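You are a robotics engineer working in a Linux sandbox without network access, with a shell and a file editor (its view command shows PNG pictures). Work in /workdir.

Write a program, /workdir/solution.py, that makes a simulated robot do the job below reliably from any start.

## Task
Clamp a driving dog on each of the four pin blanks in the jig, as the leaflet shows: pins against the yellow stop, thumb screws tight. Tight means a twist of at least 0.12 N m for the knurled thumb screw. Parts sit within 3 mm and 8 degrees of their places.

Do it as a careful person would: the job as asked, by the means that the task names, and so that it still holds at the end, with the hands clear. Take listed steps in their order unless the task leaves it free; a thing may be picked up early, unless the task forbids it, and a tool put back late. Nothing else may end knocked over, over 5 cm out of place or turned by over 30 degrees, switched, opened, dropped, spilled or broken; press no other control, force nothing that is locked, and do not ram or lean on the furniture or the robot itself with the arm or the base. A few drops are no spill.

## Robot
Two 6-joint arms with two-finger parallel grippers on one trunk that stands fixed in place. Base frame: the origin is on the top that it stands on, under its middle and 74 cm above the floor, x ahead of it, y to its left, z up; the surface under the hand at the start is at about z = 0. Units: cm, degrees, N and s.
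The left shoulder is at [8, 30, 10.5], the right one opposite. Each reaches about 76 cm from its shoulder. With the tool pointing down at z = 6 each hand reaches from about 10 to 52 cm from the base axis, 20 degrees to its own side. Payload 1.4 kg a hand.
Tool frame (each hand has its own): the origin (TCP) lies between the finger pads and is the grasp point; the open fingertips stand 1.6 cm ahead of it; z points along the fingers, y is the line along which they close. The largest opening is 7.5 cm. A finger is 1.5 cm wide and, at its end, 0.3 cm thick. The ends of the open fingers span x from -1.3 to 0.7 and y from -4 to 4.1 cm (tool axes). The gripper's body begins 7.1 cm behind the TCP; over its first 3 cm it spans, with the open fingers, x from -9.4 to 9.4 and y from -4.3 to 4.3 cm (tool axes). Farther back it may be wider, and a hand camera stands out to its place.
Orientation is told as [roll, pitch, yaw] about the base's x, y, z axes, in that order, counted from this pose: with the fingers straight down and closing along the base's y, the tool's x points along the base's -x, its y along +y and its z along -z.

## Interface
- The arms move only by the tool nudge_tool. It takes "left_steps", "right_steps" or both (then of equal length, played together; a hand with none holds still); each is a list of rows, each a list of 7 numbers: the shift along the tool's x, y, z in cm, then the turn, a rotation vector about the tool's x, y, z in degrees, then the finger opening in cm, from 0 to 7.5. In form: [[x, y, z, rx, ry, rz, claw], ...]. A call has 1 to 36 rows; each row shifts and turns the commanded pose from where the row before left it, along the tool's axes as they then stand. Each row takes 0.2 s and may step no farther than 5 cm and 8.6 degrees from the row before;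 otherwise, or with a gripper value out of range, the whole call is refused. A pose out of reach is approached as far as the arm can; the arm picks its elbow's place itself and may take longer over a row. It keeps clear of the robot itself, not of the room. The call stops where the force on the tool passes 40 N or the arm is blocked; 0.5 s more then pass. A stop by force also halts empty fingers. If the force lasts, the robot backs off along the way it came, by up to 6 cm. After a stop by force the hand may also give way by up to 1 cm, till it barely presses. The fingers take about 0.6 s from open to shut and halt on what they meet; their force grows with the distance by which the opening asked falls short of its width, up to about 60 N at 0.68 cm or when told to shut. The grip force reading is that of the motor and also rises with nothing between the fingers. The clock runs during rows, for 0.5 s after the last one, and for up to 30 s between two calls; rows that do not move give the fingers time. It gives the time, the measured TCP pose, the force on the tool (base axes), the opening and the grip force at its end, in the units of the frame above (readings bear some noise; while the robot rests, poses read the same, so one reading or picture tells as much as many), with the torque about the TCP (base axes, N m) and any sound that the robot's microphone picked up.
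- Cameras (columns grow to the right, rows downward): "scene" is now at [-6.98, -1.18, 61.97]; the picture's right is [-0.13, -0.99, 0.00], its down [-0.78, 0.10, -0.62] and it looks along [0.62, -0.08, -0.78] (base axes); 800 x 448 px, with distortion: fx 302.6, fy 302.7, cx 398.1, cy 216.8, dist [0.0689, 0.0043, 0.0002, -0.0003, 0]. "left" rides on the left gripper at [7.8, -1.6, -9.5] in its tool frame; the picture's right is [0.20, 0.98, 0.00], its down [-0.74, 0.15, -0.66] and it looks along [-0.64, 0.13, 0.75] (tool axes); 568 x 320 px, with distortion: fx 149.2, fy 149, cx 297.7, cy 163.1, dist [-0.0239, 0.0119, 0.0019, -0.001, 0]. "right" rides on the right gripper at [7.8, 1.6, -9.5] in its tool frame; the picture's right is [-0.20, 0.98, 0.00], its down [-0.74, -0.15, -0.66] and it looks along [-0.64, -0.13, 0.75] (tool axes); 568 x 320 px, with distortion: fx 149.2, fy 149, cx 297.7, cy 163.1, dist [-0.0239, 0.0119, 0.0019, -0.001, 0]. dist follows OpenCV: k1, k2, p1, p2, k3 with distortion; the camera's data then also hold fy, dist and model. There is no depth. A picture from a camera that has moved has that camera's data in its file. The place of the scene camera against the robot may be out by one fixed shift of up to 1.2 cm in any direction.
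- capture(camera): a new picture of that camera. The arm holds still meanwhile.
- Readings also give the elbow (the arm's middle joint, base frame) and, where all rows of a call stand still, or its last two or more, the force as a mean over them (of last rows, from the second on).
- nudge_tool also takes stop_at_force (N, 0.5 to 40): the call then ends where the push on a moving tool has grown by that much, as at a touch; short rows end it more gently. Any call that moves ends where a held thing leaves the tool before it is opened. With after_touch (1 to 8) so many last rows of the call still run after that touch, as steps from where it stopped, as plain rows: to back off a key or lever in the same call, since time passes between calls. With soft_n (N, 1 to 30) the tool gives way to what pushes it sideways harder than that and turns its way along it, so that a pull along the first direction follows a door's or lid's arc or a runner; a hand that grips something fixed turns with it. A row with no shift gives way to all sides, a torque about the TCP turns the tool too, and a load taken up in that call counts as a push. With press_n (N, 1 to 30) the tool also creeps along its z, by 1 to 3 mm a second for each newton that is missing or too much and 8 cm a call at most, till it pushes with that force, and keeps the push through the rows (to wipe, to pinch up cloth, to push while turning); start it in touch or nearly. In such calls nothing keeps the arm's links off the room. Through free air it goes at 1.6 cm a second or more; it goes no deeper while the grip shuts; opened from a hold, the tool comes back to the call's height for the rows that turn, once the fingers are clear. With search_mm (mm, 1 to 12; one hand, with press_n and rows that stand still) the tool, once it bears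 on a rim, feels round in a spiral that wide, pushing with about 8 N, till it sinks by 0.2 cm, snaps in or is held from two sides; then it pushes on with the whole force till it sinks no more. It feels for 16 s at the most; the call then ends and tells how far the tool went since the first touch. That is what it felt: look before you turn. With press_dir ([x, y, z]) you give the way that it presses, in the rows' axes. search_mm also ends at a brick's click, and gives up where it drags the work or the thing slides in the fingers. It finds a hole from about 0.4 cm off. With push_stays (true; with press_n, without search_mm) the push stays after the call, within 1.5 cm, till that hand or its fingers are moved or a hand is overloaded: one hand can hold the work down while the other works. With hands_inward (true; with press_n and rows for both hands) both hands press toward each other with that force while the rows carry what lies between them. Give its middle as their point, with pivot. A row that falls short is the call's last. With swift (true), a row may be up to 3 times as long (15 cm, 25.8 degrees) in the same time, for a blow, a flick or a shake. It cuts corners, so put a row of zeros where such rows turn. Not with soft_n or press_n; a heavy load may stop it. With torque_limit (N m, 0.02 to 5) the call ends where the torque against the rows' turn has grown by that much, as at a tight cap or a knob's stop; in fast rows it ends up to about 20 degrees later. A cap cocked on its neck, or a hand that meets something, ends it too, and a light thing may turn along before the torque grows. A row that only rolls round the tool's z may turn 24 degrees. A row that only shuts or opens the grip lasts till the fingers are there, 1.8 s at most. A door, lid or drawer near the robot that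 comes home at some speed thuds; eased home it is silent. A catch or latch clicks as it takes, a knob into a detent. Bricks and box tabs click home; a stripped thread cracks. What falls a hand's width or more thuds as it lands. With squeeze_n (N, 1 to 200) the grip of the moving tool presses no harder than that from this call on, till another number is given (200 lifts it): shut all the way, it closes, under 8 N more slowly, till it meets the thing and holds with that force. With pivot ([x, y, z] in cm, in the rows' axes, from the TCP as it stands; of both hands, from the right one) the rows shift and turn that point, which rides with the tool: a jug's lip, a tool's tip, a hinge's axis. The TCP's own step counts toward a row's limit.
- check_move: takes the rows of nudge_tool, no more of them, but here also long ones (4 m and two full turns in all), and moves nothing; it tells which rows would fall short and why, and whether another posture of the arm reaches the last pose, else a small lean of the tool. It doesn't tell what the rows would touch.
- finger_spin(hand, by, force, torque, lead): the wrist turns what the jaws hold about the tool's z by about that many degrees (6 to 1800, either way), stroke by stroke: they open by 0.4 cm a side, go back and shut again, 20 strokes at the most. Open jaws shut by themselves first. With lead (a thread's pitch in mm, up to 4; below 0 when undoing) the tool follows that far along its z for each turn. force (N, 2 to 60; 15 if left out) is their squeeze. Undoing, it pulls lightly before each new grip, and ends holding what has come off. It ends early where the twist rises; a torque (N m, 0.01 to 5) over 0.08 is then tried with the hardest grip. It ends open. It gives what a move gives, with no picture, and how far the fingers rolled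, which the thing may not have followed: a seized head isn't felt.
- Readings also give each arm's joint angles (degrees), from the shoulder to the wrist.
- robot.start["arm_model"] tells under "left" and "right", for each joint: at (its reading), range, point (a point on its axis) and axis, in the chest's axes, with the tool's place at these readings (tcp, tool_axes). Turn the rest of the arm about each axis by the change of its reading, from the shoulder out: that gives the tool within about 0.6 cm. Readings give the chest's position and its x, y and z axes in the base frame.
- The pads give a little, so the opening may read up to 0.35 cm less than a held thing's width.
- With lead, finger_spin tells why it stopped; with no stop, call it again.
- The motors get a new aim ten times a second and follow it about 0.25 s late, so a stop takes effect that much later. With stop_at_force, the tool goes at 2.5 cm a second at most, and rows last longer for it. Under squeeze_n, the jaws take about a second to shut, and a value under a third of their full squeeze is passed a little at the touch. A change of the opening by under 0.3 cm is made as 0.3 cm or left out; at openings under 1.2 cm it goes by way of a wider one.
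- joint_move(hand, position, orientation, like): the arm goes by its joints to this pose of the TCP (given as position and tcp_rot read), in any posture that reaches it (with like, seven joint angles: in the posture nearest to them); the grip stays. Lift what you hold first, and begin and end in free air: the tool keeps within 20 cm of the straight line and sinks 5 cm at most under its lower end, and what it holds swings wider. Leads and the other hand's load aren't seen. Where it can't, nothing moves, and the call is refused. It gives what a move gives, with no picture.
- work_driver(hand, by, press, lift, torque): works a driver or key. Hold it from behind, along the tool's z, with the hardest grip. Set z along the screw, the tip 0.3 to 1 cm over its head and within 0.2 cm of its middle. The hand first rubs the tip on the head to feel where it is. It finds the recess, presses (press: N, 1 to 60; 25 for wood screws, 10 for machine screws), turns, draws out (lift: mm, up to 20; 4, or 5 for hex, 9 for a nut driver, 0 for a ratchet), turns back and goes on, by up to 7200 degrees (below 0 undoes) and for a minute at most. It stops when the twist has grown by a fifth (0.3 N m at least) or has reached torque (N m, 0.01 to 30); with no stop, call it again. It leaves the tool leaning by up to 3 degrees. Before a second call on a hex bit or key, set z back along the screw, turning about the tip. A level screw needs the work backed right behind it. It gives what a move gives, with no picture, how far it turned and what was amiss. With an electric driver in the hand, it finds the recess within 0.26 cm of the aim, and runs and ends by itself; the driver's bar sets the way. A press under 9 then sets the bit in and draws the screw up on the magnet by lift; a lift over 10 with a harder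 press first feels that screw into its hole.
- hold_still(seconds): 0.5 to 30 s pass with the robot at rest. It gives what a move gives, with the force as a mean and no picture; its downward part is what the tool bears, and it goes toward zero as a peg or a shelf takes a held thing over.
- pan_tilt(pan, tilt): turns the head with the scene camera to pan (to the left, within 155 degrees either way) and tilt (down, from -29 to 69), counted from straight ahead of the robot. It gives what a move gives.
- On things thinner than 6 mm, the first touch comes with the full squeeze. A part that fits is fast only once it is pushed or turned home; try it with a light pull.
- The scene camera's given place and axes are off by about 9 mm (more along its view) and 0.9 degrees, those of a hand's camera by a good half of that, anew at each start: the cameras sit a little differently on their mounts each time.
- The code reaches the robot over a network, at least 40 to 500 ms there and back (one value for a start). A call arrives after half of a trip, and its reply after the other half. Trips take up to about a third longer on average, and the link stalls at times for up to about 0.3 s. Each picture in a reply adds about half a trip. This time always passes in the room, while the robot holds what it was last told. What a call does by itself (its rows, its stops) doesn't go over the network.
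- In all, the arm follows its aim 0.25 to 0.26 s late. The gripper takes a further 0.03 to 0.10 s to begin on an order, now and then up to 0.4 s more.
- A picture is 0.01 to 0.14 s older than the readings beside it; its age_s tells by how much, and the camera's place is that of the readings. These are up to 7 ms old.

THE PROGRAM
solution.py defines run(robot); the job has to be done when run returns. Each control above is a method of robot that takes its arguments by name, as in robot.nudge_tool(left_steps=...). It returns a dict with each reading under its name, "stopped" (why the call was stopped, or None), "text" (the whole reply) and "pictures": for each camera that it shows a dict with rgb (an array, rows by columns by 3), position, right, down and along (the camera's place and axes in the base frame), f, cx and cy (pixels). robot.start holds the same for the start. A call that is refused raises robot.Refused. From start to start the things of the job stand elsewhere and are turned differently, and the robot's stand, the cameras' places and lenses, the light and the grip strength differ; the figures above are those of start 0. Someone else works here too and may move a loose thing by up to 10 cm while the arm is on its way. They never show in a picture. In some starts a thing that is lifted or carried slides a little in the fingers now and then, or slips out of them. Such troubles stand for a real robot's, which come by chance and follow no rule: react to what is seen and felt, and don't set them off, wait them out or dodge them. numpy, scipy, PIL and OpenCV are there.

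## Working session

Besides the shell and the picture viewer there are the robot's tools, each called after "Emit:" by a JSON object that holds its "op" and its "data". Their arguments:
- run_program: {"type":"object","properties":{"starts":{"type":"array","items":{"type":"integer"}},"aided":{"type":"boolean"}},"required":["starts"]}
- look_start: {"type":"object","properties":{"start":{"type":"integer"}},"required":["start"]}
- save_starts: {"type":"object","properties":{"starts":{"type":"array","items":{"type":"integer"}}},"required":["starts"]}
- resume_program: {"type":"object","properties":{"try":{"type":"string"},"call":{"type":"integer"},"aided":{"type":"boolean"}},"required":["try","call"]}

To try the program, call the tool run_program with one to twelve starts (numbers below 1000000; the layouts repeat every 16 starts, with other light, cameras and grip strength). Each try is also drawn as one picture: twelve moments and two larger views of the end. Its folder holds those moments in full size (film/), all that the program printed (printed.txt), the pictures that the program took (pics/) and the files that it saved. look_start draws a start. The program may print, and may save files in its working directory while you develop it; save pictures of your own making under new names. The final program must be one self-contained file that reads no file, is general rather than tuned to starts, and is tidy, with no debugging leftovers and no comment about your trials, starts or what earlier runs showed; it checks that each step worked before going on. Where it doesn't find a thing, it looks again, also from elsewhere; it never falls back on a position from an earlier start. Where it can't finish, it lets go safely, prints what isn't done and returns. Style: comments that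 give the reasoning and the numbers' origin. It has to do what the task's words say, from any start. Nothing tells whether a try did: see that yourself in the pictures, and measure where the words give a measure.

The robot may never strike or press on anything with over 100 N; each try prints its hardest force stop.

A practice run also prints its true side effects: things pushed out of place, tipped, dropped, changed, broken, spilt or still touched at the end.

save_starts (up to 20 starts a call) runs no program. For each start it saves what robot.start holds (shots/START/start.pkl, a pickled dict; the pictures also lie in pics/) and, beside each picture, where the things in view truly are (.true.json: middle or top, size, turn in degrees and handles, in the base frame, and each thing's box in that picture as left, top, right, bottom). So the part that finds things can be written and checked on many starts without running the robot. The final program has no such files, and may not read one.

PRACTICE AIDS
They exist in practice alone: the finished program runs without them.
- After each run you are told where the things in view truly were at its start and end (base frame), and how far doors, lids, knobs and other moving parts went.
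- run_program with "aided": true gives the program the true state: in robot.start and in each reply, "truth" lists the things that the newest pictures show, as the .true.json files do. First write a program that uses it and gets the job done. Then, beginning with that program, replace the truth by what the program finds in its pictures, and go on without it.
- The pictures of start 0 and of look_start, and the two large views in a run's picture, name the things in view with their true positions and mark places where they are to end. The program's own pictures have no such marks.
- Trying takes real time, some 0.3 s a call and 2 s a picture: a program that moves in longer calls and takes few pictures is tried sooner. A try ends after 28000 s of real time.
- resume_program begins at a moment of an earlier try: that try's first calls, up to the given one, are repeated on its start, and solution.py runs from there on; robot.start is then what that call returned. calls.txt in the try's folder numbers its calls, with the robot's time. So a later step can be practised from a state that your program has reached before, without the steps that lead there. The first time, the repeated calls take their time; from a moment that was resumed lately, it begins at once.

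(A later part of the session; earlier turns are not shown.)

```bash
cd /workdir && cat src/d_*.py src/e_*.py src/f_*.py
```

```text
# ------------------------------------------------------------------------------- the estimate

class Belief:
    """A Kalman filter over all unknown errors. It also stands for the base frame."""

    def __init__(self):
        self.x, self.cov = np.zeros(0), np.zeros((0, 0))

    def pose(self):
        return np.eye(4)

    def unknowns(self):
        return np.zeros(0, int)

    def add(self, spread):
        index = np.arange(len(spread)) + len(self.x)
        self.x, self.cov = np.pad(self.x, (0, len(index))), np.pad(self.cov, (0, len(index)))
        self.loosen(index, spread)
        return index

    def loosen(self, index, spread):
        self.cov[index, index] += np.square(spread)

    def relation(self, a, b):
        """b's pose in a's frame, the unknowns that bear on it, and its step for each of them."""
        index = np.setxor1d(a.unknowns(), b.unknowns())
        pose, slopes = inv(a.pose()) @ b.pose(), []
        for i in index:
            self.x[i] += 1e-4
            d = inv(a.pose() @ pose) @ b.pose() * 1e4
            self.x[i] -= 1e-4
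            slopes.append([*d[:3, 3], *np.degrees([d[2, 1], d[0, 2], d[1, 0]])])
        return pose, index, np.transpose(slopes)

    def expect(self, a, b):
        """b's pose in a's frame and the covariance of its error, in b's axes."""
        pose, index, slopes = self.relation(a, b)
        return pose, slopes @ self.cov[np.ix_(index, index)] @ slopes.T + 1e-6 * np.eye(6)

    def learn(self, a, b, pose, weight, pull=np.zeros(6)):
        """Takes in a measurement of b's pose in a's frame.

        It comes as the curvature (weight) and slope (pull) of its log likelihood at pose, so
        that it may leave some directions open. The second round mends the linearisation.
        """
        before = self.x.copy()
        for _ in range(2):
            now, index, slopes = self.relation(a, b)
            cross = self.cov[:, index] @ slopes.T
            gain = cross @ np.linalg.inv(np.eye(6) + weight @ slopes @ cross[index])
            miss = slopes @ (self.x - before)[index] - gap(pose, now)
            self.x = before + gain @ (weight @ miss + pull)
        self.cov -= gain @ weight @ cross.T
        self.cov = (self.cov + self.cov.T) / 2


class Thing:
    """Something rigid whose pose on its parent (the table, a store, a hand) is uncertain."""

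    def __init__(self, belief, kind, parent=None, pose=np.eye(4), spread=np.zeros(6)):
        self.belief, self.kind, self.shape = belief, kind, SHAPES.get(kind)
        self.index = belief.add(np.zeros(6))
        self.put(parent, pose, spread)

    def put(self, parent, pose, spread):
        """Forgets what was known; with no parent, the thing's place is unknown."""
        self.parent, self.nominal = parent, pose
        self.belief.x[self.index] = self.belief.cov[self.index] = self.belief.cov[:, self.index] = 0
        self.loosen(spread)

    def loosen(self, spread):
        self.belief.loosen(self.index, spread)

    def pass_to(self, parent, spread, snap=None):
        """Changes the parent and keeps what is known of the pose.

        snap turns that pose into the one that the new parent enforces, and also gives the
        directions (rows of steps) in which it does.
        """
        pose, index, slopes = self.belief.relation(parent, self)
        if snap:
            pose, fixed = snap(pose)
            slopes = slopes - fixed.T @ fixed @ slopes
        cov = self.belief.cov
        cross = slopes @ cov[index]
        cross[:, self.index] = cross[:, index] @ slopes.T
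        cov[self.index], cov[:, self.index] = cross, cross.T
        self.parent, self.nominal, self.belief.x[self.index] = parent, pose, 0
        self.loosen(spread)

    def local(self):
        return self.nominal @ step(self.belief.x[self.index])

    def pose(self):
        return self.parent.pose() @ self.local()

    def unknowns(self):
        return np.r_[self.parent.unknowns(), self.index]

    def known(self):
        return self.parent is not None and (not isinstance(self.parent, Thing) or self.parent.known())


# ------------------------------------------------------------------------------------ seeing

BINS = 8  # edge directions are told apart in steps of 22.5 degrees


def ramp(value, zero, one):
    return np.clip((value - zero) / (one - zero), 0, 1).astype(np.float32)


def sample(image, pixels, method=cv2.INTER_LINEAR):
    return cv2.remap(image, pixels.astype(np.float32), None, method)


def shadowed(eye, points, centres, radii):
    """Whether the sight lines from eye to the points pass through any of the balls."""
    rays, centres = points - eye, centres - eye
    dots, lengths = rays @ centres.T, norm(rays)[:, None] ** 2
    t = np.clip(dots / lengths, 0, 1)
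    return (norm(centres) ** 2 - t * (2 * dots - t * lengths) < radii ** 2).any(1)


class Fit:
    """An outline laid on a picture: its pose before the camera and how well the edges agree."""
    pose, weight, pull = np.eye(4), np.zeros((6, 6)), np.zeros(6)
    count, quality, surprise = 0, 0., 0.

    def merit(self):
        """Edges found beyond the third that clutter yields by chance, less the prior's doubt."""
        return (self.quality - .3) * self.count - self.surprise / 2


class View:
    """One picture, with the camera that took it and whatever may stand in its way."""

    def __init__(self, picture, eye, things, balls):
        self.eye, self.belief, self.things, self.balls = eye, eye.belief, things, balls
        self.focal = np.array([picture['f'], picture['fy']])
        self.centre, self.lens = np.array([picture['cx'], picture['cy']]), picture['dist']
        image = picture['rgb'].astype(np.float32)
        self.size = np.array(image.shape[1::-1])
        # Exposure differs between cameras, so all are brought to one brightness.
        self.image = image * (130 / np.percentile(image[::4, ::4].mean(2), 70)).astype(np.float32)
        self.nearest = None

    def pixels(self, points):
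        p = points[..., :2] / np.maximum(points[..., 2:], .1)
        r = np.minimum(norm(p)[..., None] ** 2, 9)
        k1, k2, p1, p2, k3 = self.lens
        skew = np.array([p2, p1])
        bent = p * (1 + r * (k1 + r * (k2 + r * k3)) + 2 * (p @ skew)[..., None]) + r * skew
        return bent * self.focal + self.centre

    def framed(self, points, border=3):
        uv = self.pixels(points)
        return (points[..., 2] > 1) & ((uv > border) & (uv < self.size - 1 - border)).all(-1)

    def outline(self, group, spacing=3.):
        """Visible points, some pixels apart, on a group's edges, in its first member's frame."""
        camera, home = self.eye.pose(), inv(group[0].pose())
        points, strides = [], []
        for thing in group:
            shape, pose = thing.shape, thing.pose()
            seen = inv(camera) @ pose
            sight = inv(seen)[:3, 3] - shape.middles
            one, two = (sight * shape.face1).sum(1) > 0, (sight * shape.face2).sum(1) > 0
            facing = np.where(shape.smooth, one ^ two, one | two)[shape.owner]
            p, s = shape.points[facing], shape.strides[facing]
            inside = self.framed(apply(seen, p))
            p, s = p[inside], s[inside]
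            run = np.cumsum(norm(self.pixels(apply(seen, p + s)) - self.pixels(apply(seen, p))))
            kept = np.diff(run // spacing, prepend=0) > 0
            points.append(apply(pose, p[kept]))
            strides.append(s[kept] @ pose[:3, :3].T)
        points, strides = np.concatenate(points), np.concatenate(strides)
        if group[0].kind != 'fingers':
            free = ~self.hidden(points)
            points, strides = points[free], strides[free]
        return apply(home, points), strides @ home[:3, :3].T

    def hidden(self, points):
        eye = self.eye.pose()[:3, 3]
        hidden = shadowed(eye, points, *self.balls)
        for thing in self.things:
            if thing.known():
                pose, (middle, half, _) = thing.pose(), thing.shape.hull
                near = ~hidden & shadowed(eye, points, (pose @ middle)[None, :3, 3], norm(half))
                if near.any():
                    hidden[near] = thing.shape.hides(apply(inv(pose), eye), apply(inv(pose), points[near]))
        return hidden

    def project(self, pose, points, strides):
        """Pixels, directions across the edges, and the pixels' motion for each step of the pose."""
        uv = self.pixels(apply(pose, points))
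        across = unit(self.pixels(apply(pose, points + strides / 10)) - uv)[:, ::-1] * (-1, 1)
        flow = [self.pixels(apply(pose @ step(d), points)) - uv for d in np.eye(6) * 1e-3]
        return uv, across, np.stack(flow, -1) * 1e3

    def edge_table(self):
        """For each direction and pixel, the nearest edge pixel that runs about that way."""
        if self.nearest is None:
            soft = cv2.GaussianBlur(self.image, (0, 0), .7)
            gx, gy = cv2.Sobel(soft, -1, 1, 0), cv2.Sobel(soft, -1, 0, 1)
            edges = cv2.Canny(gx.astype(np.int16), gy.astype(np.int16), 25, 50, L2gradient=True) > 0
            twice = np.arctan2(2 * (gx * gy).sum(2), (gx * gx - gy * gy).sum(2))
            tables = []
            for k in range(BINS):
                chosen = edges & (np.cos(twice - 2 * np.pi * k / BINS) > .7)
                chosen[0, 0] = True
                _, label = cv2.distanceTransformWithLabels(
                    (~chosen).astype(np.uint8), cv2.DIST_L2, 5, labelType=cv2.DIST_LABEL_PIXEL)
                tables.append(np.argwhere(chosen)[:, ::-1].astype(np.int16)[label - 1])
            self.nearest = np.array(tables)
        return self.nearest

    def search(self, pose, cov, points, strides):
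        """Steps from the expected pose that lay the outline on edges, the best few first.

        Thousands of draws from the prior are ranked by their distance to like edges, and the
        best of them are pulled onto those edges.
        """
        thin = slice(None, None, len(points) // 160 + 1)
        uv, across, flow = self.project(pose, points[thin], strides[thin])
        slopes = np.einsum('ni,nik->nk', across, flow)
        doubt = np.sqrt(np.einsum('nik,kl,nil', flow, cov, flow) / len(uv))
        if doubt < 1.2:
            return [np.zeros(6)]
        kind = np.rint(np.arctan2(across[:, 1], across[:, 0]) * BINS / np.pi).astype(int) % BINS
        firm = np.linalg.inv(cov)

        def misses(moves):
            turned = Rotation.from_rotvec(moves[:, 3:], degrees=True).as_matrix()
            at = self.pixels(apply(pose, points[thin] @ turned.transpose(0, 2, 1) + moves[:, None, :3]))
            cell = np.clip(np.rint(at), 0, self.size - 1).astype(int)
            return self.edge_table()[kind, cell[..., 1], cell[..., 0]] - at

        def ranked(moves, reach):
            near = np.exp(-.5 * (norm(misses(moves)) / reach) ** 2).sum(1)
            return moves[np.argsort(.25 * ((moves @ firm) * moves).sum(1) - near)]

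        draws = np.random.default_rng(0).normal(size=(int(min(3000, 100 + 30 * doubt ** 2)), 6))
        draws[0] = 0
        reach = np.clip(doubt / 3, 1.5, 5)
        moves = ranked(1.3 * draws @ np.linalg.cholesky(cov).T, reach)[:120]
        for reach in np.geomspace(reach * 1.5, 1.2, 8):
            miss = misses(moves)
            weighted = (1 + (norm(miss) / reach) ** 2)[..., None] ** -2 * slopes / reach ** 2
            pull = np.einsum('hnk,hn->hk', weighted, (miss * across).sum(2)) - moves @ firm
            curve = weighted.transpose(0, 2, 1) @ slopes + firm
            moves = moves + np.linalg.solve(curve, pull[..., None])[..., 0]
        best = []
        for move in ranked(moves, 1):
            if len(best) < 3 and all(norm(flow @ (move - other)).mean() > 1.5 for other in best):
                best.append(move)
        return best

    def edges_near(self, uv, across, reach):
        """Offset across each point to the likeliest edge, to a fraction of a pixel, and its strength."""
        offsets = np.arange(-np.ceil(reach) - 1, np.ceil(reach) + 1.1, .5)
        comb, along = uv[:, None] + offsets[:, None] * across[:, None], across[:, None, ::-1] * (1, -1)
        before, on, after = (sample(self.image, comb + k * along, cv2.INTER_CUBIC) for k in (-1, 0, 1))
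        profile = (before + on + after) / 3
        slope = norm(profile[:, 2:] - profile[:, :-2])
        left, mid, right = slope[:, :-2], slope[:, 1:-1], slope[:, 2:]
        peak = (mid >= left) & (mid > right)
        offset = offsets[2:-2] + peak * .25 * (right - left) / np.maximum(2 * mid - left - right, 1e-6)
        # A slope of 10 grey levels a pixel counts half; so does an edge that crosses at 30 degrees.
        askew = norm(after - before)[:, 2:-2] / 2
        strength = peak * mid ** 2 / (mid ** 2 + 3 * askew ** 2 + 100)
        pick = np.arange(len(uv)), np.argmax(strength * np.exp(-(offset / reach) ** 2), 1)
        return offset[pick], strength[pick]

    def refine(self, expected, cov, move, points, strides):
        fit, firm = Fit(), np.linalg.inv(cov)
        fit.pose = expected @ step(move)
        for reach in (2.5, 2, 1.5, 1.5):
            uv, across, flow = self.project(fit.pose, points, strides)
            offset, strength = self.edges_near(uv, across, reach)
            strength = strength * self.framed(apply(fit.pose, points))
            slopes, move = np.einsum('ni,nik->nk', across, flow), np.zeros(6)
            for scale in (.7, .5, .35, .35):
                # Neighbouring points err alike, so each counts as if it were good to 0.7 pixels.
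                trust = strength / (1 + ((offset - slopes @ move) / (reach * scale)) ** 2) ** 2 / .5
                fit.weight = (slopes.T * trust) @ slopes
                pull = slopes.T @ (trust * offset) - firm @ gap(expected, fit.pose)
                move = np.linalg.solve(fit.weight + firm, pull)
            fit.pose, offset = fit.pose @ step(move), offset - slopes @ move
        fit.pull, moved = slopes.T @ (trust * offset), gap(expected, fit.pose)
        fit.count, fit.surprise = len(uv), moved @ firm @ moved
        fit.quality = np.mean(ramp(strength, .15, .6) * (abs(offset) < .7))
        return fit

    def fit(self, group):
        """Fits the outline of things that move as one, starting from what is believed of the first."""
        points, strides = self.outline(group)
        if len(points) < 12:
            return Fit()
        expected, cov = self.belief.expect(self.eye, group[0])
        return max((self.refine(expected, cov, move, points, strides)
                    for move in self.search(expected, cov, points, strides)), key=Fit.merit)

    def accept(self, thing, fit):
        # However many edges agree, the shapes themselves are only true to 0.1 mm and 0.05 degrees.
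        floor = np.linalg.inv(np.eye(6) + fit.weight * np.repeat((.01, .05), 3) ** 2)
        self.belief.learn(self.eye, thing, fit.pose, floor @ fit.weight, floor @ fit.pull)


CELL = .4
TABLE_X, TABLE_Y = np.arange(-6, 102, CELL), np.arange(-84, 60, CELL)  # all that the arms can reach
TABLE = np.dstack(np.broadcast_arrays(TABLE_X[:, None], TABLE_Y, 0))
PADDED = (320, 384)


class TopView:
    """A picture laid out flat at a given height, to find things wherever they stand.

    Colours are taken as log ratios against the table's wood, which cancels the light's cast.
    """

    def __init__(self, view):
        self.view = view
        logs = np.log(cv2.GaussianBlur(view.image, (0, 0), .7) + 8)
        red, green, blue = cv2.split(logs)
        self.colours = np.dstack([logs.mean(2), red - blue, green - (red + blue) / 2])
        flat, seen = self.flat(0)
        near = norm(TABLE - (25, -15, 0)) < 40  # the table before the robot
        wood = flat[(seen > 0) & near]
        wood = wood[wood[:, 1] > .1]
        self.colours -= np.median(wood, 0) if len(wood) else (4.8, .4, .04)

    def flat(self, height):
        camera = self.view.eye.pose()
        grid = TABLE + UP * height
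        points = apply(inv(camera), grid)
        coarse = grid[1::3, 1::3]
        seen = self.view.framed(points[1::3, 1::3])
        seen[seen] = ~self.view.hidden(coarse[seen])
        return sample(self.colours, self.view.pixels(points)), np.kron(seen, np.ones((3, 3), np.float32))

    def layer(self, name, height):
        """The spectrum of a colour's evidence: from -1 to 1, and 0 where the table isn't seen."""
        flat, seen = self.flat(height)
        light, warm, green = cv2.split(flat)
        if name == 'lines':  # twice the direction across the edges, as cosine and sine
            soft = cv2.GaussianBlur(light, (0, 0), .5)
            slope = cv2.Sobel(soft, -1, 0, 1) + 1j * cv2.Sobel(soft, -1, 1, 0)
            twice = slope ** 2 / (abs(slope) ** 2 + .5)
            return rfft2(np.float32([twice.real, twice.imag]) * seen, PADDED)
        yes = {'blue': ramp(warm, -.4, -.6),
               'yellow': ramp(warm, .1, .35) * ramp(green, .08, .16),
               'white': ramp(light, 0, .25) * ramp(warm, -.15, -.27),
               'dark': ramp(light, -.35, -.8),
               'grey': ramp(warm, -.03, -.25)}[name]
        return rfft2((2 * yes - 1) * seen, PADDED)

    def candidates(self, marks, yaws, allowed):
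        """The best poses on the table for a pattern of marks, as (score, pose), best first.

        A mark is (colour, height, points, weight); a full match scores about 1.
        """
        layers = {key: self.layer(*key) for key in {mark[:2] for mark in marks}}
        best, best_yaw = np.full(allowed.shape, -9.), 0
        for yaw in yaws:
            kernels, spectrum = {key: np.zeros(PADDED, np.float32) for key in layers}, 0
            for name, height, points, weight in marks:
                cells = np.rint(points @ turn(z=yaw)[:2, :2].T / CELL).astype(int)
                np.add.at(kernels[name, height], tuple(-cells.T), weight / len(cells))
            for key, layer in layers.items():
                if key[0] == 'lines':
                    layer = np.tensordot(np.float32(turn(z=2 * yaw)[:2, 0]), layer, 1)
                spectrum = spectrum + layer * rfft2(kernels[key])
            score = irfft2(spectrum, PADDED)[:len(TABLE_X), :len(TABLE_Y)] - 9 * ~allowed
            best_yaw, best = np.where(score > best, yaw, best_yaw), np.maximum(best, score)
        while True:
            i, j = np.unravel_index(best.argmax(), best.shape)
            yield best[i, j], shift(TABLE_X[i], TABLE_Y[j]) @ turn(z=best_yaw[i, j])
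            best[max(i - 8, 0):i + 9, max(j - 8, 0):j + 9] = -9


def patch(x0, x1, y0, y1):
    return np.mgrid[x0:x1 + .01:.25, y0:y1 + .01:.25].reshape(2, -1).T


def band(inner, outer):
    points = patch(-outer, outer, -outer, outer)
    return points[(norm(points) >= inner) & (norm(points) <= outer)]


def pattern(kind, places):
    """Marks by which a thing shows from above; places are the poses of the parts that it holds."""
    def around(points):
        return np.concatenate([points + place[:2, 3] for place in places])

    if kind == 'jig':
        border = np.r_[patch(-15.5, -14, -16, 16), patch(-13, 3, 17, 18.5), patch(-13, 3, -18.5, -17)]
        return [('blue', .9, patch(-12.5, 0, -15.5, 15.5), .5), ('blue', .9, border, -.2),
                ('yellow', 5.3, patch(2.2, 3, -12.5, 12.5), .3)]
    if kind == 'leaflet':
        def strips(name, height, weight, *spans):
            y = sheet_at(height)
            return name, height, np.concatenate([patch(*span, y, y) for span in spans]), weight

        sides = (-25, -22), (22, 25)
        return [strips('white', 1, .15, (-20, 20)), strips('white', 11, .15, (-20, 20)),
                strips('white', 22, .15, (-20, 20)), strips('white', 29, -.1, (-20, 20)),
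                strips('white', 1, -.05, *sides), strips('white', 11, -.05, *sides),
                strips('white', 22, -.05, *sides), ('white', 1, patch(-20, 20, -14, -11.5), -.1),
                strips('blue', 16.5, .08, (-17, -11)), strips('blue', 5.4, .12, (-3, 3), (9, 19))]
    if kind == 'pin rest':
        return [('lines', 2.6, around(patch(-.6, .6, -7, 7)), 2),
                ('lines', 2.6, around(np.r_[patch(1.8, 2.4, -7, 7), patch(-2.4, -1.8, -7, 7)]), -2)]
    name, height, size = ('grey', 5.3, 1) if kind == 'dog block' else ('dark', 2.9, .8)
    return [(name, height, around(band(0, size)), .5), (name, height, around(band(2.2, 3.1)), -.5)]
```

```bash
cd /workdir && cat src/g_*.py src/h_*.py src/i_*.py
```

```text
# ---------------------------------------------------------------------------------- the arms

def camera_pose(picture):
    axes = np.c_[picture['right'], picture['down'], picture['along']]
    return frame(picture['position'], Rotation.from_matrix(axes).as_matrix())


def finger_shape(width):
    """The fingers' outline as their own camera sees it."""
    tip, toe, knee, hip = (.49, .08, 1.61), (.6, .29, 1.52), (.66, .76, -1.31), (.7, 1.92, -4.2)
    heel, back = (-.73, .08, 1.62), (-4, .08, -2.88)
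    lines = [(tip, toe), (toe, knee), (knee, hip)] + [(heel, tip), (back, heel)] * (width > 4.4)
    shape, seen = Shape(), np.array([1., 0, -1])
    for side in (-1, 1):
        for ends in (np.array(lines) + (0, width / 2, 0)) * (1, side, 1):
            shape.edges.append((*ends, seen, seen, False))
    shape.lumps.append(np.zeros((1, 4)))
    return shape.done()


# How far a command must lead each joint to move it down and up, at first; each move refines it.
LEAD = np.outer((-1, 1), (.45, 1.05, 1.05, .95, .7, .7))
BACK = 4.5  # an empty hand comes and goes along its fingers, from this far


class Arm:
    """An arm with its camera: where it truly is, and how to get it where it should be."""

    def __init__(self, robot, belief, side):
        self.robot, self.belief, self.side = robot, belief, side
        self.chain = Chain(robot.start, side)
        # The readings miss a zero offset, play in the gears and sag under the hand's weight in
        # each joint, and a small shift and tilt of the whole arm. The sizes were measured by
        # looking at the jig from many postures.
        self.offset = belief.add([1.2] * 6)
        self.play = belief.add([.03, .02, .02, .02, .03, .03])
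        self.sag = belief.add([0, .3, .4, .7, 1, 2])
        belief.x[self.play], belief.x[self.sag] = (.13, .03, .01, .02, .04, .04), (0, .3, 0, 1.3, 1.9, 2.5)
        self.stand = Thing(belief, 'stand', belief, frame(self.chain.base), (.2, .2, .2, .7, .9, 0))
        self.lean = np.zeros(6)  # which end of its play each joint is at, from -1 to 1
        self.q, self.held = None, None
        self.read(robot.start)
        self.aim, self.rest = self.reading, self.q  # the commanded pose, and the same in angles
        mount = inv(self.reading) @ camera_pose(robot.start['pictures'][side])
        self.eye = Thing(belief, 'camera', self, mount, [.45] * 3 + [.5] * 3)
        self.fingers = Thing(belief, 'fingers', self)
        self.claw = min(self.width, 7.5)
        self.lead = LEAD

    def read(self, reply):
        axes = Rotation.from_euler('xyz', reply[self.side + '_tcp_rot'], degrees=True).as_matrix()
        self.reading = frame(reply[self.side + '_position'], axes) @ DOWNWARD
        self.width, self.twist = reply[self.side + '_width'], reply[self.side + '_moment'][2]
        # The angles come in tenths of a degree, nearly a millimetre at the hand. The position
        # comes ten times finer, so it is used to sharpen them.
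        q = np.array(reply[self.side + '_joint angles'])[JOINTS]
        trust = np.repeat((5., 1.), 3)
        slopes = self.chain.jacobian(q) * trust[:, None]
        miss = gap(self.chain.tool(q), self.reading) * trust
        self.note(q + np.linalg.solve(slopes.T @ slopes + np.eye(6), slopes.T @ miss))

    def note(self, q):
        """Follows the joints through their play; the error model ages as they move."""
        if self.q is not None:
            play = np.maximum(abs(self.belief.x[self.play]), .03)
            self.lean = np.clip(self.lean + (q - self.q) / play, -1, 1)
            # No weight holds the base joint at one end of its play, so it is the least sure.
            self.loosen(np.minimum(np.sqrt(abs(q - self.q)) * (.1, .025, .025, .025, .03, .025), .15))
        self.q, self.load = q, self.weight(q)

    def loosen(self, spread):
        self.belief.loosen(self.offset, spread)

    def weight(self, q):
        """The lever of the hand's weight about each joint, in units of 30 cm."""
        points, axes, tool = self.chain.joints(q)
        return (np.cross(apply(tool, (-4, 0, -10)) - points, -UP) * axes).sum(1) / 30

    def error(self, lean, load):
        x = self.belief.x
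        return x[self.offset] - x[self.play] * lean + x[self.sag] * load

    def angles(self):
        """The joints' true angles."""
        return self.q + self.error(self.lean, self.load)

    def footing(self):
        """What turns poses that the chain gives into true ones."""
        return self.stand.pose() @ frame(-self.chain.base)

    def pose(self):
        return self.footing() @ self.chain.tool(self.angles())

    def unknowns(self):
        return np.r_[self.offset, self.play, self.sag, self.stand.index]

    def solve(self, poses):
        return self.chain.solve(inv(self.footing()) @ poses)

    def behind(self, pose, back=BACK):
        """The pose drawn back along the fingers, as far as the joints' limits allow."""
        poses = line(pose, pose @ shift(z=-back), 9)
        return poses[max(np.cumprod(self.chain.margin(self.solve(poses)) > 1).sum() - 1, 0)]

    def balls(self, postures, hand):
        centres, radii = self.chain.balls(postures, hand)
        return apply(self.footing(), centres), radii

    def hand(self, width, camera=True):
        """The hand's balls at an opening."""
        balls = HAND_BALLS[:, :4].copy()
        balls[:, 1] += HAND_BALLS[:, 4] * width / 2
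        if camera:
            eye = self.eye.local()
            balls = np.r_[balls, [[*apply(eye, (0, 0, -.9)), 1.6], [3, eye[1, 3] / 2, -11, 1.2]]]
        return balls

    def send(self, commands, claws=None, **options):
        """Sends joint commands as rows of tool steps, keeping exact track of the commanded pose."""
        rows, limit = [], (14.9, 25.6) if options.get('swift') else (4.95, 8.4)
        claws = np.broadcast_to(self.claw if claws is None else claws, len(commands))
        for aim, claw in zip(self.chain.tool(np.array(commands)), claws):
            count = int(max(norm(gap(self.aim, aim).reshape(2, 3)) / limit)) + 1
            for part in line(self.aim, aim, count):
                row = np.rint(gap(self.aim, part) * np.repeat((100, 10), 3)) / np.repeat((100, 10), 3)
                rows.append([*row.tolist(), float(claw)])
                self.aim, self.claw = self.aim @ step(row), claw
        self.rest = commands[-1]
        for k in range(0, len(rows), 36):
            reply = self.robot.nudge_tool(**{self.side + '_steps': rows[k:k + 36]}, **options)
            if reply['stopped'] or 'out of reach' in reply['text']:
                self.read(reply)
                self.resync()
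                raise Trouble(f"the {self.side} arm stopped: {reply['stopped'] or 'out of reach'}")
        return reply

    def resync(self):
        """After a stop the commanded pose is unknown; a move to where the hand stands sets it anew."""
        place = self.reading[:3, 3].tolist()
        axes = Rotation.from_matrix((self.reading @ DOWNWARD)[:3, :3]).as_euler('xyz', degrees=True)
        self.aim, self.rest = self.reading, self.q
        like = np.insert(self.q, 2, 0).tolist()
        try:
            self.read(self.robot.joint_move(hand=self.side, position=place, orientation=axes.tolist(), like=like))
        except self.robot.Refused:
            pass

    def move(self, postures, hold=1, free=True, claws=None, **options):
        """Leads the joints through true postures, one a row, and returns how far each fell short.

        A joint moves only while its command leads it by more than its friction takes, so the
        command runs ahead of each moving joint. In the last row it drops back, or the joint
        would creep on. In free air, what the joints fall short by corrects the lead.
        """
        at, lean, way = self.angles(), self.lean, np.zeros(6)
        begin, command, commands, readings = self.q, self.rest, [], []
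        for goal in postures:
            moving = abs(goal - at) > .03
            way = np.where(moving, np.sign(goal - at), way)
            at, lean = np.where(moving, goal, at), np.where(moving, way, lean)
            readings.append(at - self.error(lean, self.weight(goal)))
            lead = np.where(way > 0, self.lead[1], self.lead[0])
            command = np.where(moving, readings[-1] + lead, command)
            commands.append(command)
        rest = np.where(way == 0, command, readings[-1] + .3 * lead + .7 * self.lead.mean(0))
        if claws is not None:
            claws = np.r_[claws, [claws[-1]] * (hold + 1)]
        reply = self.send(commands + [command] * hold + [rest], claws, **options)
        for q in readings[:-1]:
            self.note(q)
        self.read(reply)
        short = (readings[-1] - self.q) * abs(way)
        if free:
            stuck = (abs(self.q - begin) < .04) & (short * way > 0)
            change = np.clip(.5 * short + .06 * way * stuck, -.25, .25)
            self.lead = np.clip(self.lead + change * np.array([way < 0, way > 0]), LEAD - 1, LEAD + 1)
        return short

    def glide(self, path, pace=1., **options):
        """Follows a chain of postures at an even speed, starting and ending gently."""
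        path = np.r_[[self.angles()], path]
        tools = self.chain.tool(path)
        steps = np.array([norm(gap(a, b).reshape(2, 3)) for a, b in zip(tools, tools[1:])])
        effort = np.r_[0, np.cumsum((steps / (4.2, 7)).max(1) + 1e-6)] / pace
        count = int(effort[-1] + 1.8)
        speeds = np.minimum(np.minimum(np.arange(count) + 1, count - np.arange(count)), 2)
        marks = np.cumsum(speeds) / speeds.sum() * effort[-1]
        return self.move(np.transpose([np.interp(marks, effort, joint) for joint in path.T]), **options)

    def straight(self, goal, pace=.3, **options):
        """Takes the tool to a pose along a straight line."""
        path = self.solve(line(self.pose(), goal, 8))
        if self.chain.margin(path).min() < -3:
            raise Trouble(f'the {self.side} hand cannot reach along that line')
        return self.glide(path, pace, **options)

    def posture_for(self, point, target, joints):
        """The posture that brings a point of the tool nearest to a target by these joints alone."""
        q, target = self.angles(), apply(inv(self.footing()), target)
        for _ in range(4):
            points, axes, tool = self.chain.joints(q)
            tip = apply(tool, point)
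            levers = np.radians(np.cross(axes, tip - points))[joints].T
            rows = [2] if len(joints) == 1 else [0, 1, 2]  # one joint alone only sets the height
            q[joints] += np.linalg.lstsq(levers[rows], (target - tip)[rows], rcond=.05)[0]
        return q

    def place_of(self, point, q):
        return apply(self.footing() @ self.chain.tool(q), point)

    def trim(self, point, target, within, level=False):
        """Lines a point of the tool up with a target, and returns the miss that is left.

        Each joint slips in jerks of some 0.2 degrees. That is 2 mm for the large ones but under
        1 mm for the wrist, so the wrist does the aiming. The shoulder moves the hand almost
        straight up and down. It only follows if level is asked for; otherwise the aim is at
        the spot where the point will arrive once the shoulder alone lowers it.
        """
        for attempt in range(10):
            q = self.angles()
            miss = self.place_of(point, self.posture_for(point, target, [1])) - target
            high = level and abs(self.place_of(point, q)[2] - target[2]) > 1.5 * within
            if norm(miss) < within * (1 + attempt / 15) and not high or attempt == 9:
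                return norm(miss)
            upright = self.pose()[2, 2] < -.45  # a level tool's wrist cannot move it outward
            goal = self.posture_for(point, target, [1, 3 if upright else 2, 4])
            goal = np.where(abs(goal - q) > (9, 0, .6 * within, 1.2 * within, 1.5 * within, 9), goal, q)
            if not high:
                goal[1] = q[1]
            self.move([goal], hold=int(abs(goal - q).max() > .25))

    def relax(self):
        """Takes the push off whatever the hand touches."""
        self.read(self.send([self.q + self.lead.mean(0)] * 2))

    def grip(self, squeeze):
        """Shuts the fingers with a force and returns the opening they come to rest at."""
        self.read(self.send([self.rest] * 4, 0, squeeze_n=squeeze))
        return self.width

    def open(self, width):
        self.held = None
        if self.claw != width:
            self.read(self.send([self.rest] * 2, width))


# ---------------------------------------------------------------------------- keeping clear

FAR = 4.  # clearances beyond this are all the same
LEVERS = np.array([.75, .75, .6, .42, .3, .17])  # cm that the hand moves for a degree of each joint
TUCKED = (-28, 126, 80, 90)  # shoulder, elbow and wrist with the hand drawn in to 13 cm


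def apart(a, a_radii, b, b_radii):
    """The least gap between two sets of balls, for each of many postures."""
    squares = norm(a)[..., None] ** 2 + norm(b)[:, None] ** 2 - 2 * a @ b.transpose(0, 2, 1)
    return (np.sqrt(abs(squares)) - a_radii[:, None] - b_radii).min((1, 2))


class Room:
    """What one arm has to keep clear of, and ways through it."""

    def __init__(self, bench, arm, width, skip=(), alone=False, loaded=False):
        self.arm, self.hand, self.ground = arm, arm.hand(width), bench.ground()
        if loaded and arm.held:
            balls = PART_BALLS[arm.held.kind]
            self.hand = np.r_[self.hand, np.c_[apply(arm.held.local(), balls[:, :3]), balls[:, 3]]]
        self.outer = (self.hand[:, 3] > .6) | (self.hand[:, 2] > 1)
        # The leaflet is light and only roughly known, and the robot stops well short of itself.
        self.solids = []
        for thing in bench.things:
            if thing.known() and thing not in skip and thing is not arm.held:
                pose, pad = thing.pose(), 1.5 * (thing is bench.leaflet)
                self.solids += [(pose @ middle, half, round_, pad) for middle, half, round_ in thing.shape.bounds]
        self.balls = MAST + (0, 0, 0, 2)
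        for other in bench.arms:
            if other is not arm:
                centres, radii = other.balls(other.angles(), other.hand(other.width)[::3])
                self.balls = np.r_[self.balls, np.c_[centres, radii + 5][:2 if alone else None]]
        self.middles = np.array([pose[:3, 3] for pose, *_ in self.solids]).reshape(-1, 3)
        self.extents = np.array([abs(pose[:3, :3]) @ half + pad for pose, half, _, pad in self.solids]).reshape(-1, 3)

    def clearance(self, postures, floor=0.):
        """The least distance from the arm to anything, for each posture."""
        centres, radii = self.arm.balls(postures, self.hand)
        links = len(LINK_BALLS)
        least = np.minimum((centres[:, links:, 2] - radii[links:]).min(1) - floor, FAR)
        least = np.minimum(least, apart(centres[:, 2:], radii[2:], self.balls[None, :, :3], self.balls[:, 3]))
        # The robot keeps the hand off its own arm by the readings, up to 0.7 cm beyond these balls.
        # That gap is known exactly, so it counts threefold.
        own = self.arm.chain.balls(postures - self.arm.error(0, self.arm.load), self.hand[self.outer])[0]
        least = np.minimum(least, 3 * apart(own[:, links:], self.hand[self.outer, 3], own[:, :6], radii[:6] + .7))
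        low, high = (centres - radii[:, None]).min(1) - FAR, (centres + radii[:, None]).max(1) + FAR
        for (pose, half, round_, pad), middle, extent in zip(self.solids, self.middles, self.extents):
            near = np.flatnonzero(((low < middle + extent) & (high > middle - extent)).all(1))
            which, ball = np.nonzero(centres[near, :, 2] - radii < middle[2] + extent[2] + FAR)
            if len(which):
                out = abs((centres[near[which], ball] - middle) @ pose[:3, :3])
                if round_:
                    out[:, 0], out[:, 1] = norm(out[:, :2]), 0
                out -= half
                np.minimum.at(least, near[which],
                              norm(np.maximum(out, 0)) + np.minimum(out.max(1), 0) - radii[ball] - pad)
        return least

    def familiar(self, postures, slack=6.):
        """Whether the hand stays over ground that is known to be free of walls."""
        tool = self.arm.chain.tool(postures)
        return (tool[:, :2, 3] @ self.ground[:, :2].T + self.ground[:, 2]).max(1) < slack

    def route(self, goal):
        """Postures that lead to the goal well clear of everything.

        The ends may lie in tight spots; the clearance asked for grows with the distance from them.
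        The floor is raised by the height of a store that may not have been seen.
        """
        ends = np.array([self.arm.angles(), goal])
        tight = self.clearance(ends, 3)
        for wanted, growth in ((3.3, .25), (2.2, .12), (1.2, .05), (.6, 0)):
            def lack(postures):
                away = norm((postures[:, None] - ends) * LEVERS)
                needed = np.minimum((tight - .15 + growth * away).min(1), wanted)
                return np.where(self.familiar(postures, 12), needed - self.clearance(postures, 3), 1)

            way = between(*ends)
            if lack(way).max() > 0:
                way = shortest_way(np.r_[ends, self.waypoints(ends)], lack)
            if way is not None:
                return way
        raise Trouble(f'no clear way for the {self.arm.side} arm')

    def waypoints(self, ends):
        """Random postures about the straight way, mostly higher, and some with the hand drawn in."""
        rng = np.random.default_rng(0)
        share = np.clip(rng.uniform(-.3, 1.3, (600, 1)), 0, 1)
        nodes = ends[0] + share * (ends[1] - ends[0])
        spread = rng.uniform(.1, 1, share.shape) ** 2 * np.full(6, 30)
        nodes[::4, 1:5], spread[::4] = TUCKED, (8, 5, 5, 5, 5, 35)
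        nodes += rng.normal((0, -.5, 0, 0, 0, 0), 1, nodes.shape) * spread
        return nodes[self.arm.chain.margin(nodes) > 3]


def between(a, b):
    return np.linspace(a, b, int(norm((b - a) * LEVERS) / 1.5) + 3)[1:]


def shortest_way(nodes, lack):
    """The shortest way from the first posture to the second by way of the others, or None.

    lack tells how much clearance postures are short of. Legs are checked only once they are wanted.
    """
    nodes = np.r_[nodes[:2], nodes[2:][lack(nodes[2:]) <= 0]]
    lengths = norm((nodes[:, None] - nodes) * LEVERS) + 1e-6
    costs, checked = lengths + 4, set()
    for _ in range(150):
        before, chain = dijkstra(costs, indices=0, return_predecessors=True)[1], [1]
        while chain[0] > 0:
            chain.insert(0, before[chain[0]])
        if chain[0] < 0:
            break
        legs = {(a, b): between(nodes[a], nodes[b]) for a, b in zip(chain, chain[1:])}
        for leg in legs.keys() - checked:
            short = lack(legs[leg])
            if short.max() <= 0:
                checked.add(leg)
                continue
            # Other legs that pass close to the same spot would fail there too.
            away = norm((nodes - legs[leg][short.argmax()]) * LEVERS)[:, None] ** 2
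            along = np.clip((away - away.T) / (2 * lengths) + lengths / 2, 0, lengths)
            passing = away - along * ((away - away.T) / lengths + lengths - along)
            costs[passing < (1.6 * short.max()) ** 2] = costs[leg] = 0
        if checked.issuperset(legs):
            return np.concatenate(list(legs.values()))
    return None
# --------------------------------------------------------------------------- choosing a grasp

def grips(kind):
    """The ways to hold a part, as (tool pose in the part's frame, width held, opening, cost).

    The tool may lean about the line along which it closes; upright is best, since the camera
    then looks down the way that the part will go.
    """
    options = []
    for lean in np.arange(-67.5, 68, 7.5):
        tilted, cost = DOWNWARD @ turn(y=lean), (lean / 35) ** 2
        if kind == 'dog':
            # Flat pads on the ring's faces square it up; the tips stay above the jig's cheeks.
            options.append((turn(z=90) @ tilted @ shift(.2, 0, -1.2), 1.38, 2.5, cost))
            options += [(turn(x=roll) @ tilted @ shift(.1, 0, -.8), 3.4, 4.5, cost + 3 + abs(roll) / 15)
                        for roll in (-30, -15, 0, 15, 30)]
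        elif kind == 'screw':
            # The tips reach just past the head's underside, which is 5 mm above the block.
            options += [(tilted @ shift(.1, 0, -depth), 2 * HEAD_RADIUS, 3.2, cost + 3 * (depth - 1))
                        for depth in (1, 1.25)]
        else:
            # A pin is best held in the middle; its end is for when nothing else is within reach.
            options += [(shift(along) @ tilted @ shift(.1, 0, -1), 2 * PIN_RADIUS, 2.3, cost + (along / 2) ** 2)
                        for along in (-6.2, -2.4, -1.6, -.8, 0, .8, 1.6, 2.4, 6.2)]
    return options


def twins(kind):
    """The turns that leave a part looking the same, and the cost of each."""
    if kind == 'dog':
        return [(turn(z=yaw), 0) for yaw in (0, 180)]
    if kind == 'screw':
        return [(turn(z=yaw), 0) for yaw in range(0, 360, 10)]
    return [(turn(z=yaw) @ turn(x=roll), (roll / 30) ** 2) for yaw in (0, 180) for roll in range(-63, 64, 9)]


def grasp_costs(room, place, turns, holds, path=(), spare=0., back=BACK):
    """The cost of having a part at a place, for each hold (rows) and each of its turns (columns).

    The hand must get there along its fingers, and also have room with the part at the poses in path.
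    """
    arm = room.arm
    tools, *carried = [pose @ np.array([t for t, _ in turns]) @ holds[:, None] for pose in (place, *path)]
    ways = [tools, tools @ shift(z=-back / 2), tools @ shift(z=-back), *carried]
    postures = arm.solve(np.array(ways))
    margin = arm.chain.margin(postures).min(0)
    cost = np.where(margin > 3, 6 / np.maximum(margin, 3) + [c for _, c in turns], np.inf)
    # A wrist bent far aside aims coarsely; a stretched elbow swings wide for a small step.
    cost += np.nan_to_num(((postures[0, ..., 4] - 90) / 45) ** 2 + (30 / postures[0, ..., 2]) ** 2)
    least = np.full(cost.shape, FAR)
    for way, needed in zip(postures, [.15, .25, .6] + [.15 + (way - place)[2, 3] / 10 for way in path]):
        fine = np.isfinite(cost)
        if fine.any():
            least[fine] = np.minimum(least[fine], room.clearance(way[fine]) - needed - spare)
            cost[least < 0] = np.inf
    return cost + 2 * np.exp(-abs(least) / .25)


def snapped(kind, width):
    """How shutting fingers move a part: to their middle, and square to their pads."""
    def snap(pose):
        axis, closing = pose[:3, 2 if kind == 'screw' else 0], np.array([0., 1, 0])
        flat = kind == 'dog' and width < 2
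        goal = closing * np.sign(axis[1]) if flat else unit(axis * (1, 0, 1))
        swing = np.cross(axis, goal)
        axes = turn(*unit(swing) * angle(axis, goal))[:3, :3] @ pose[:3, :3]
        squared = [axes[0], axes[2]] if flat else [np.cross(goal, closing) @ axes]
        fixed = [np.r_[axes[1], 0, 0, 0]] + [np.r_[0, 0, 0, v] for v in squared]
        return frame(pose[:3, 3] * (1, 0, 1), axes), np.array(fixed)
    return snap
```

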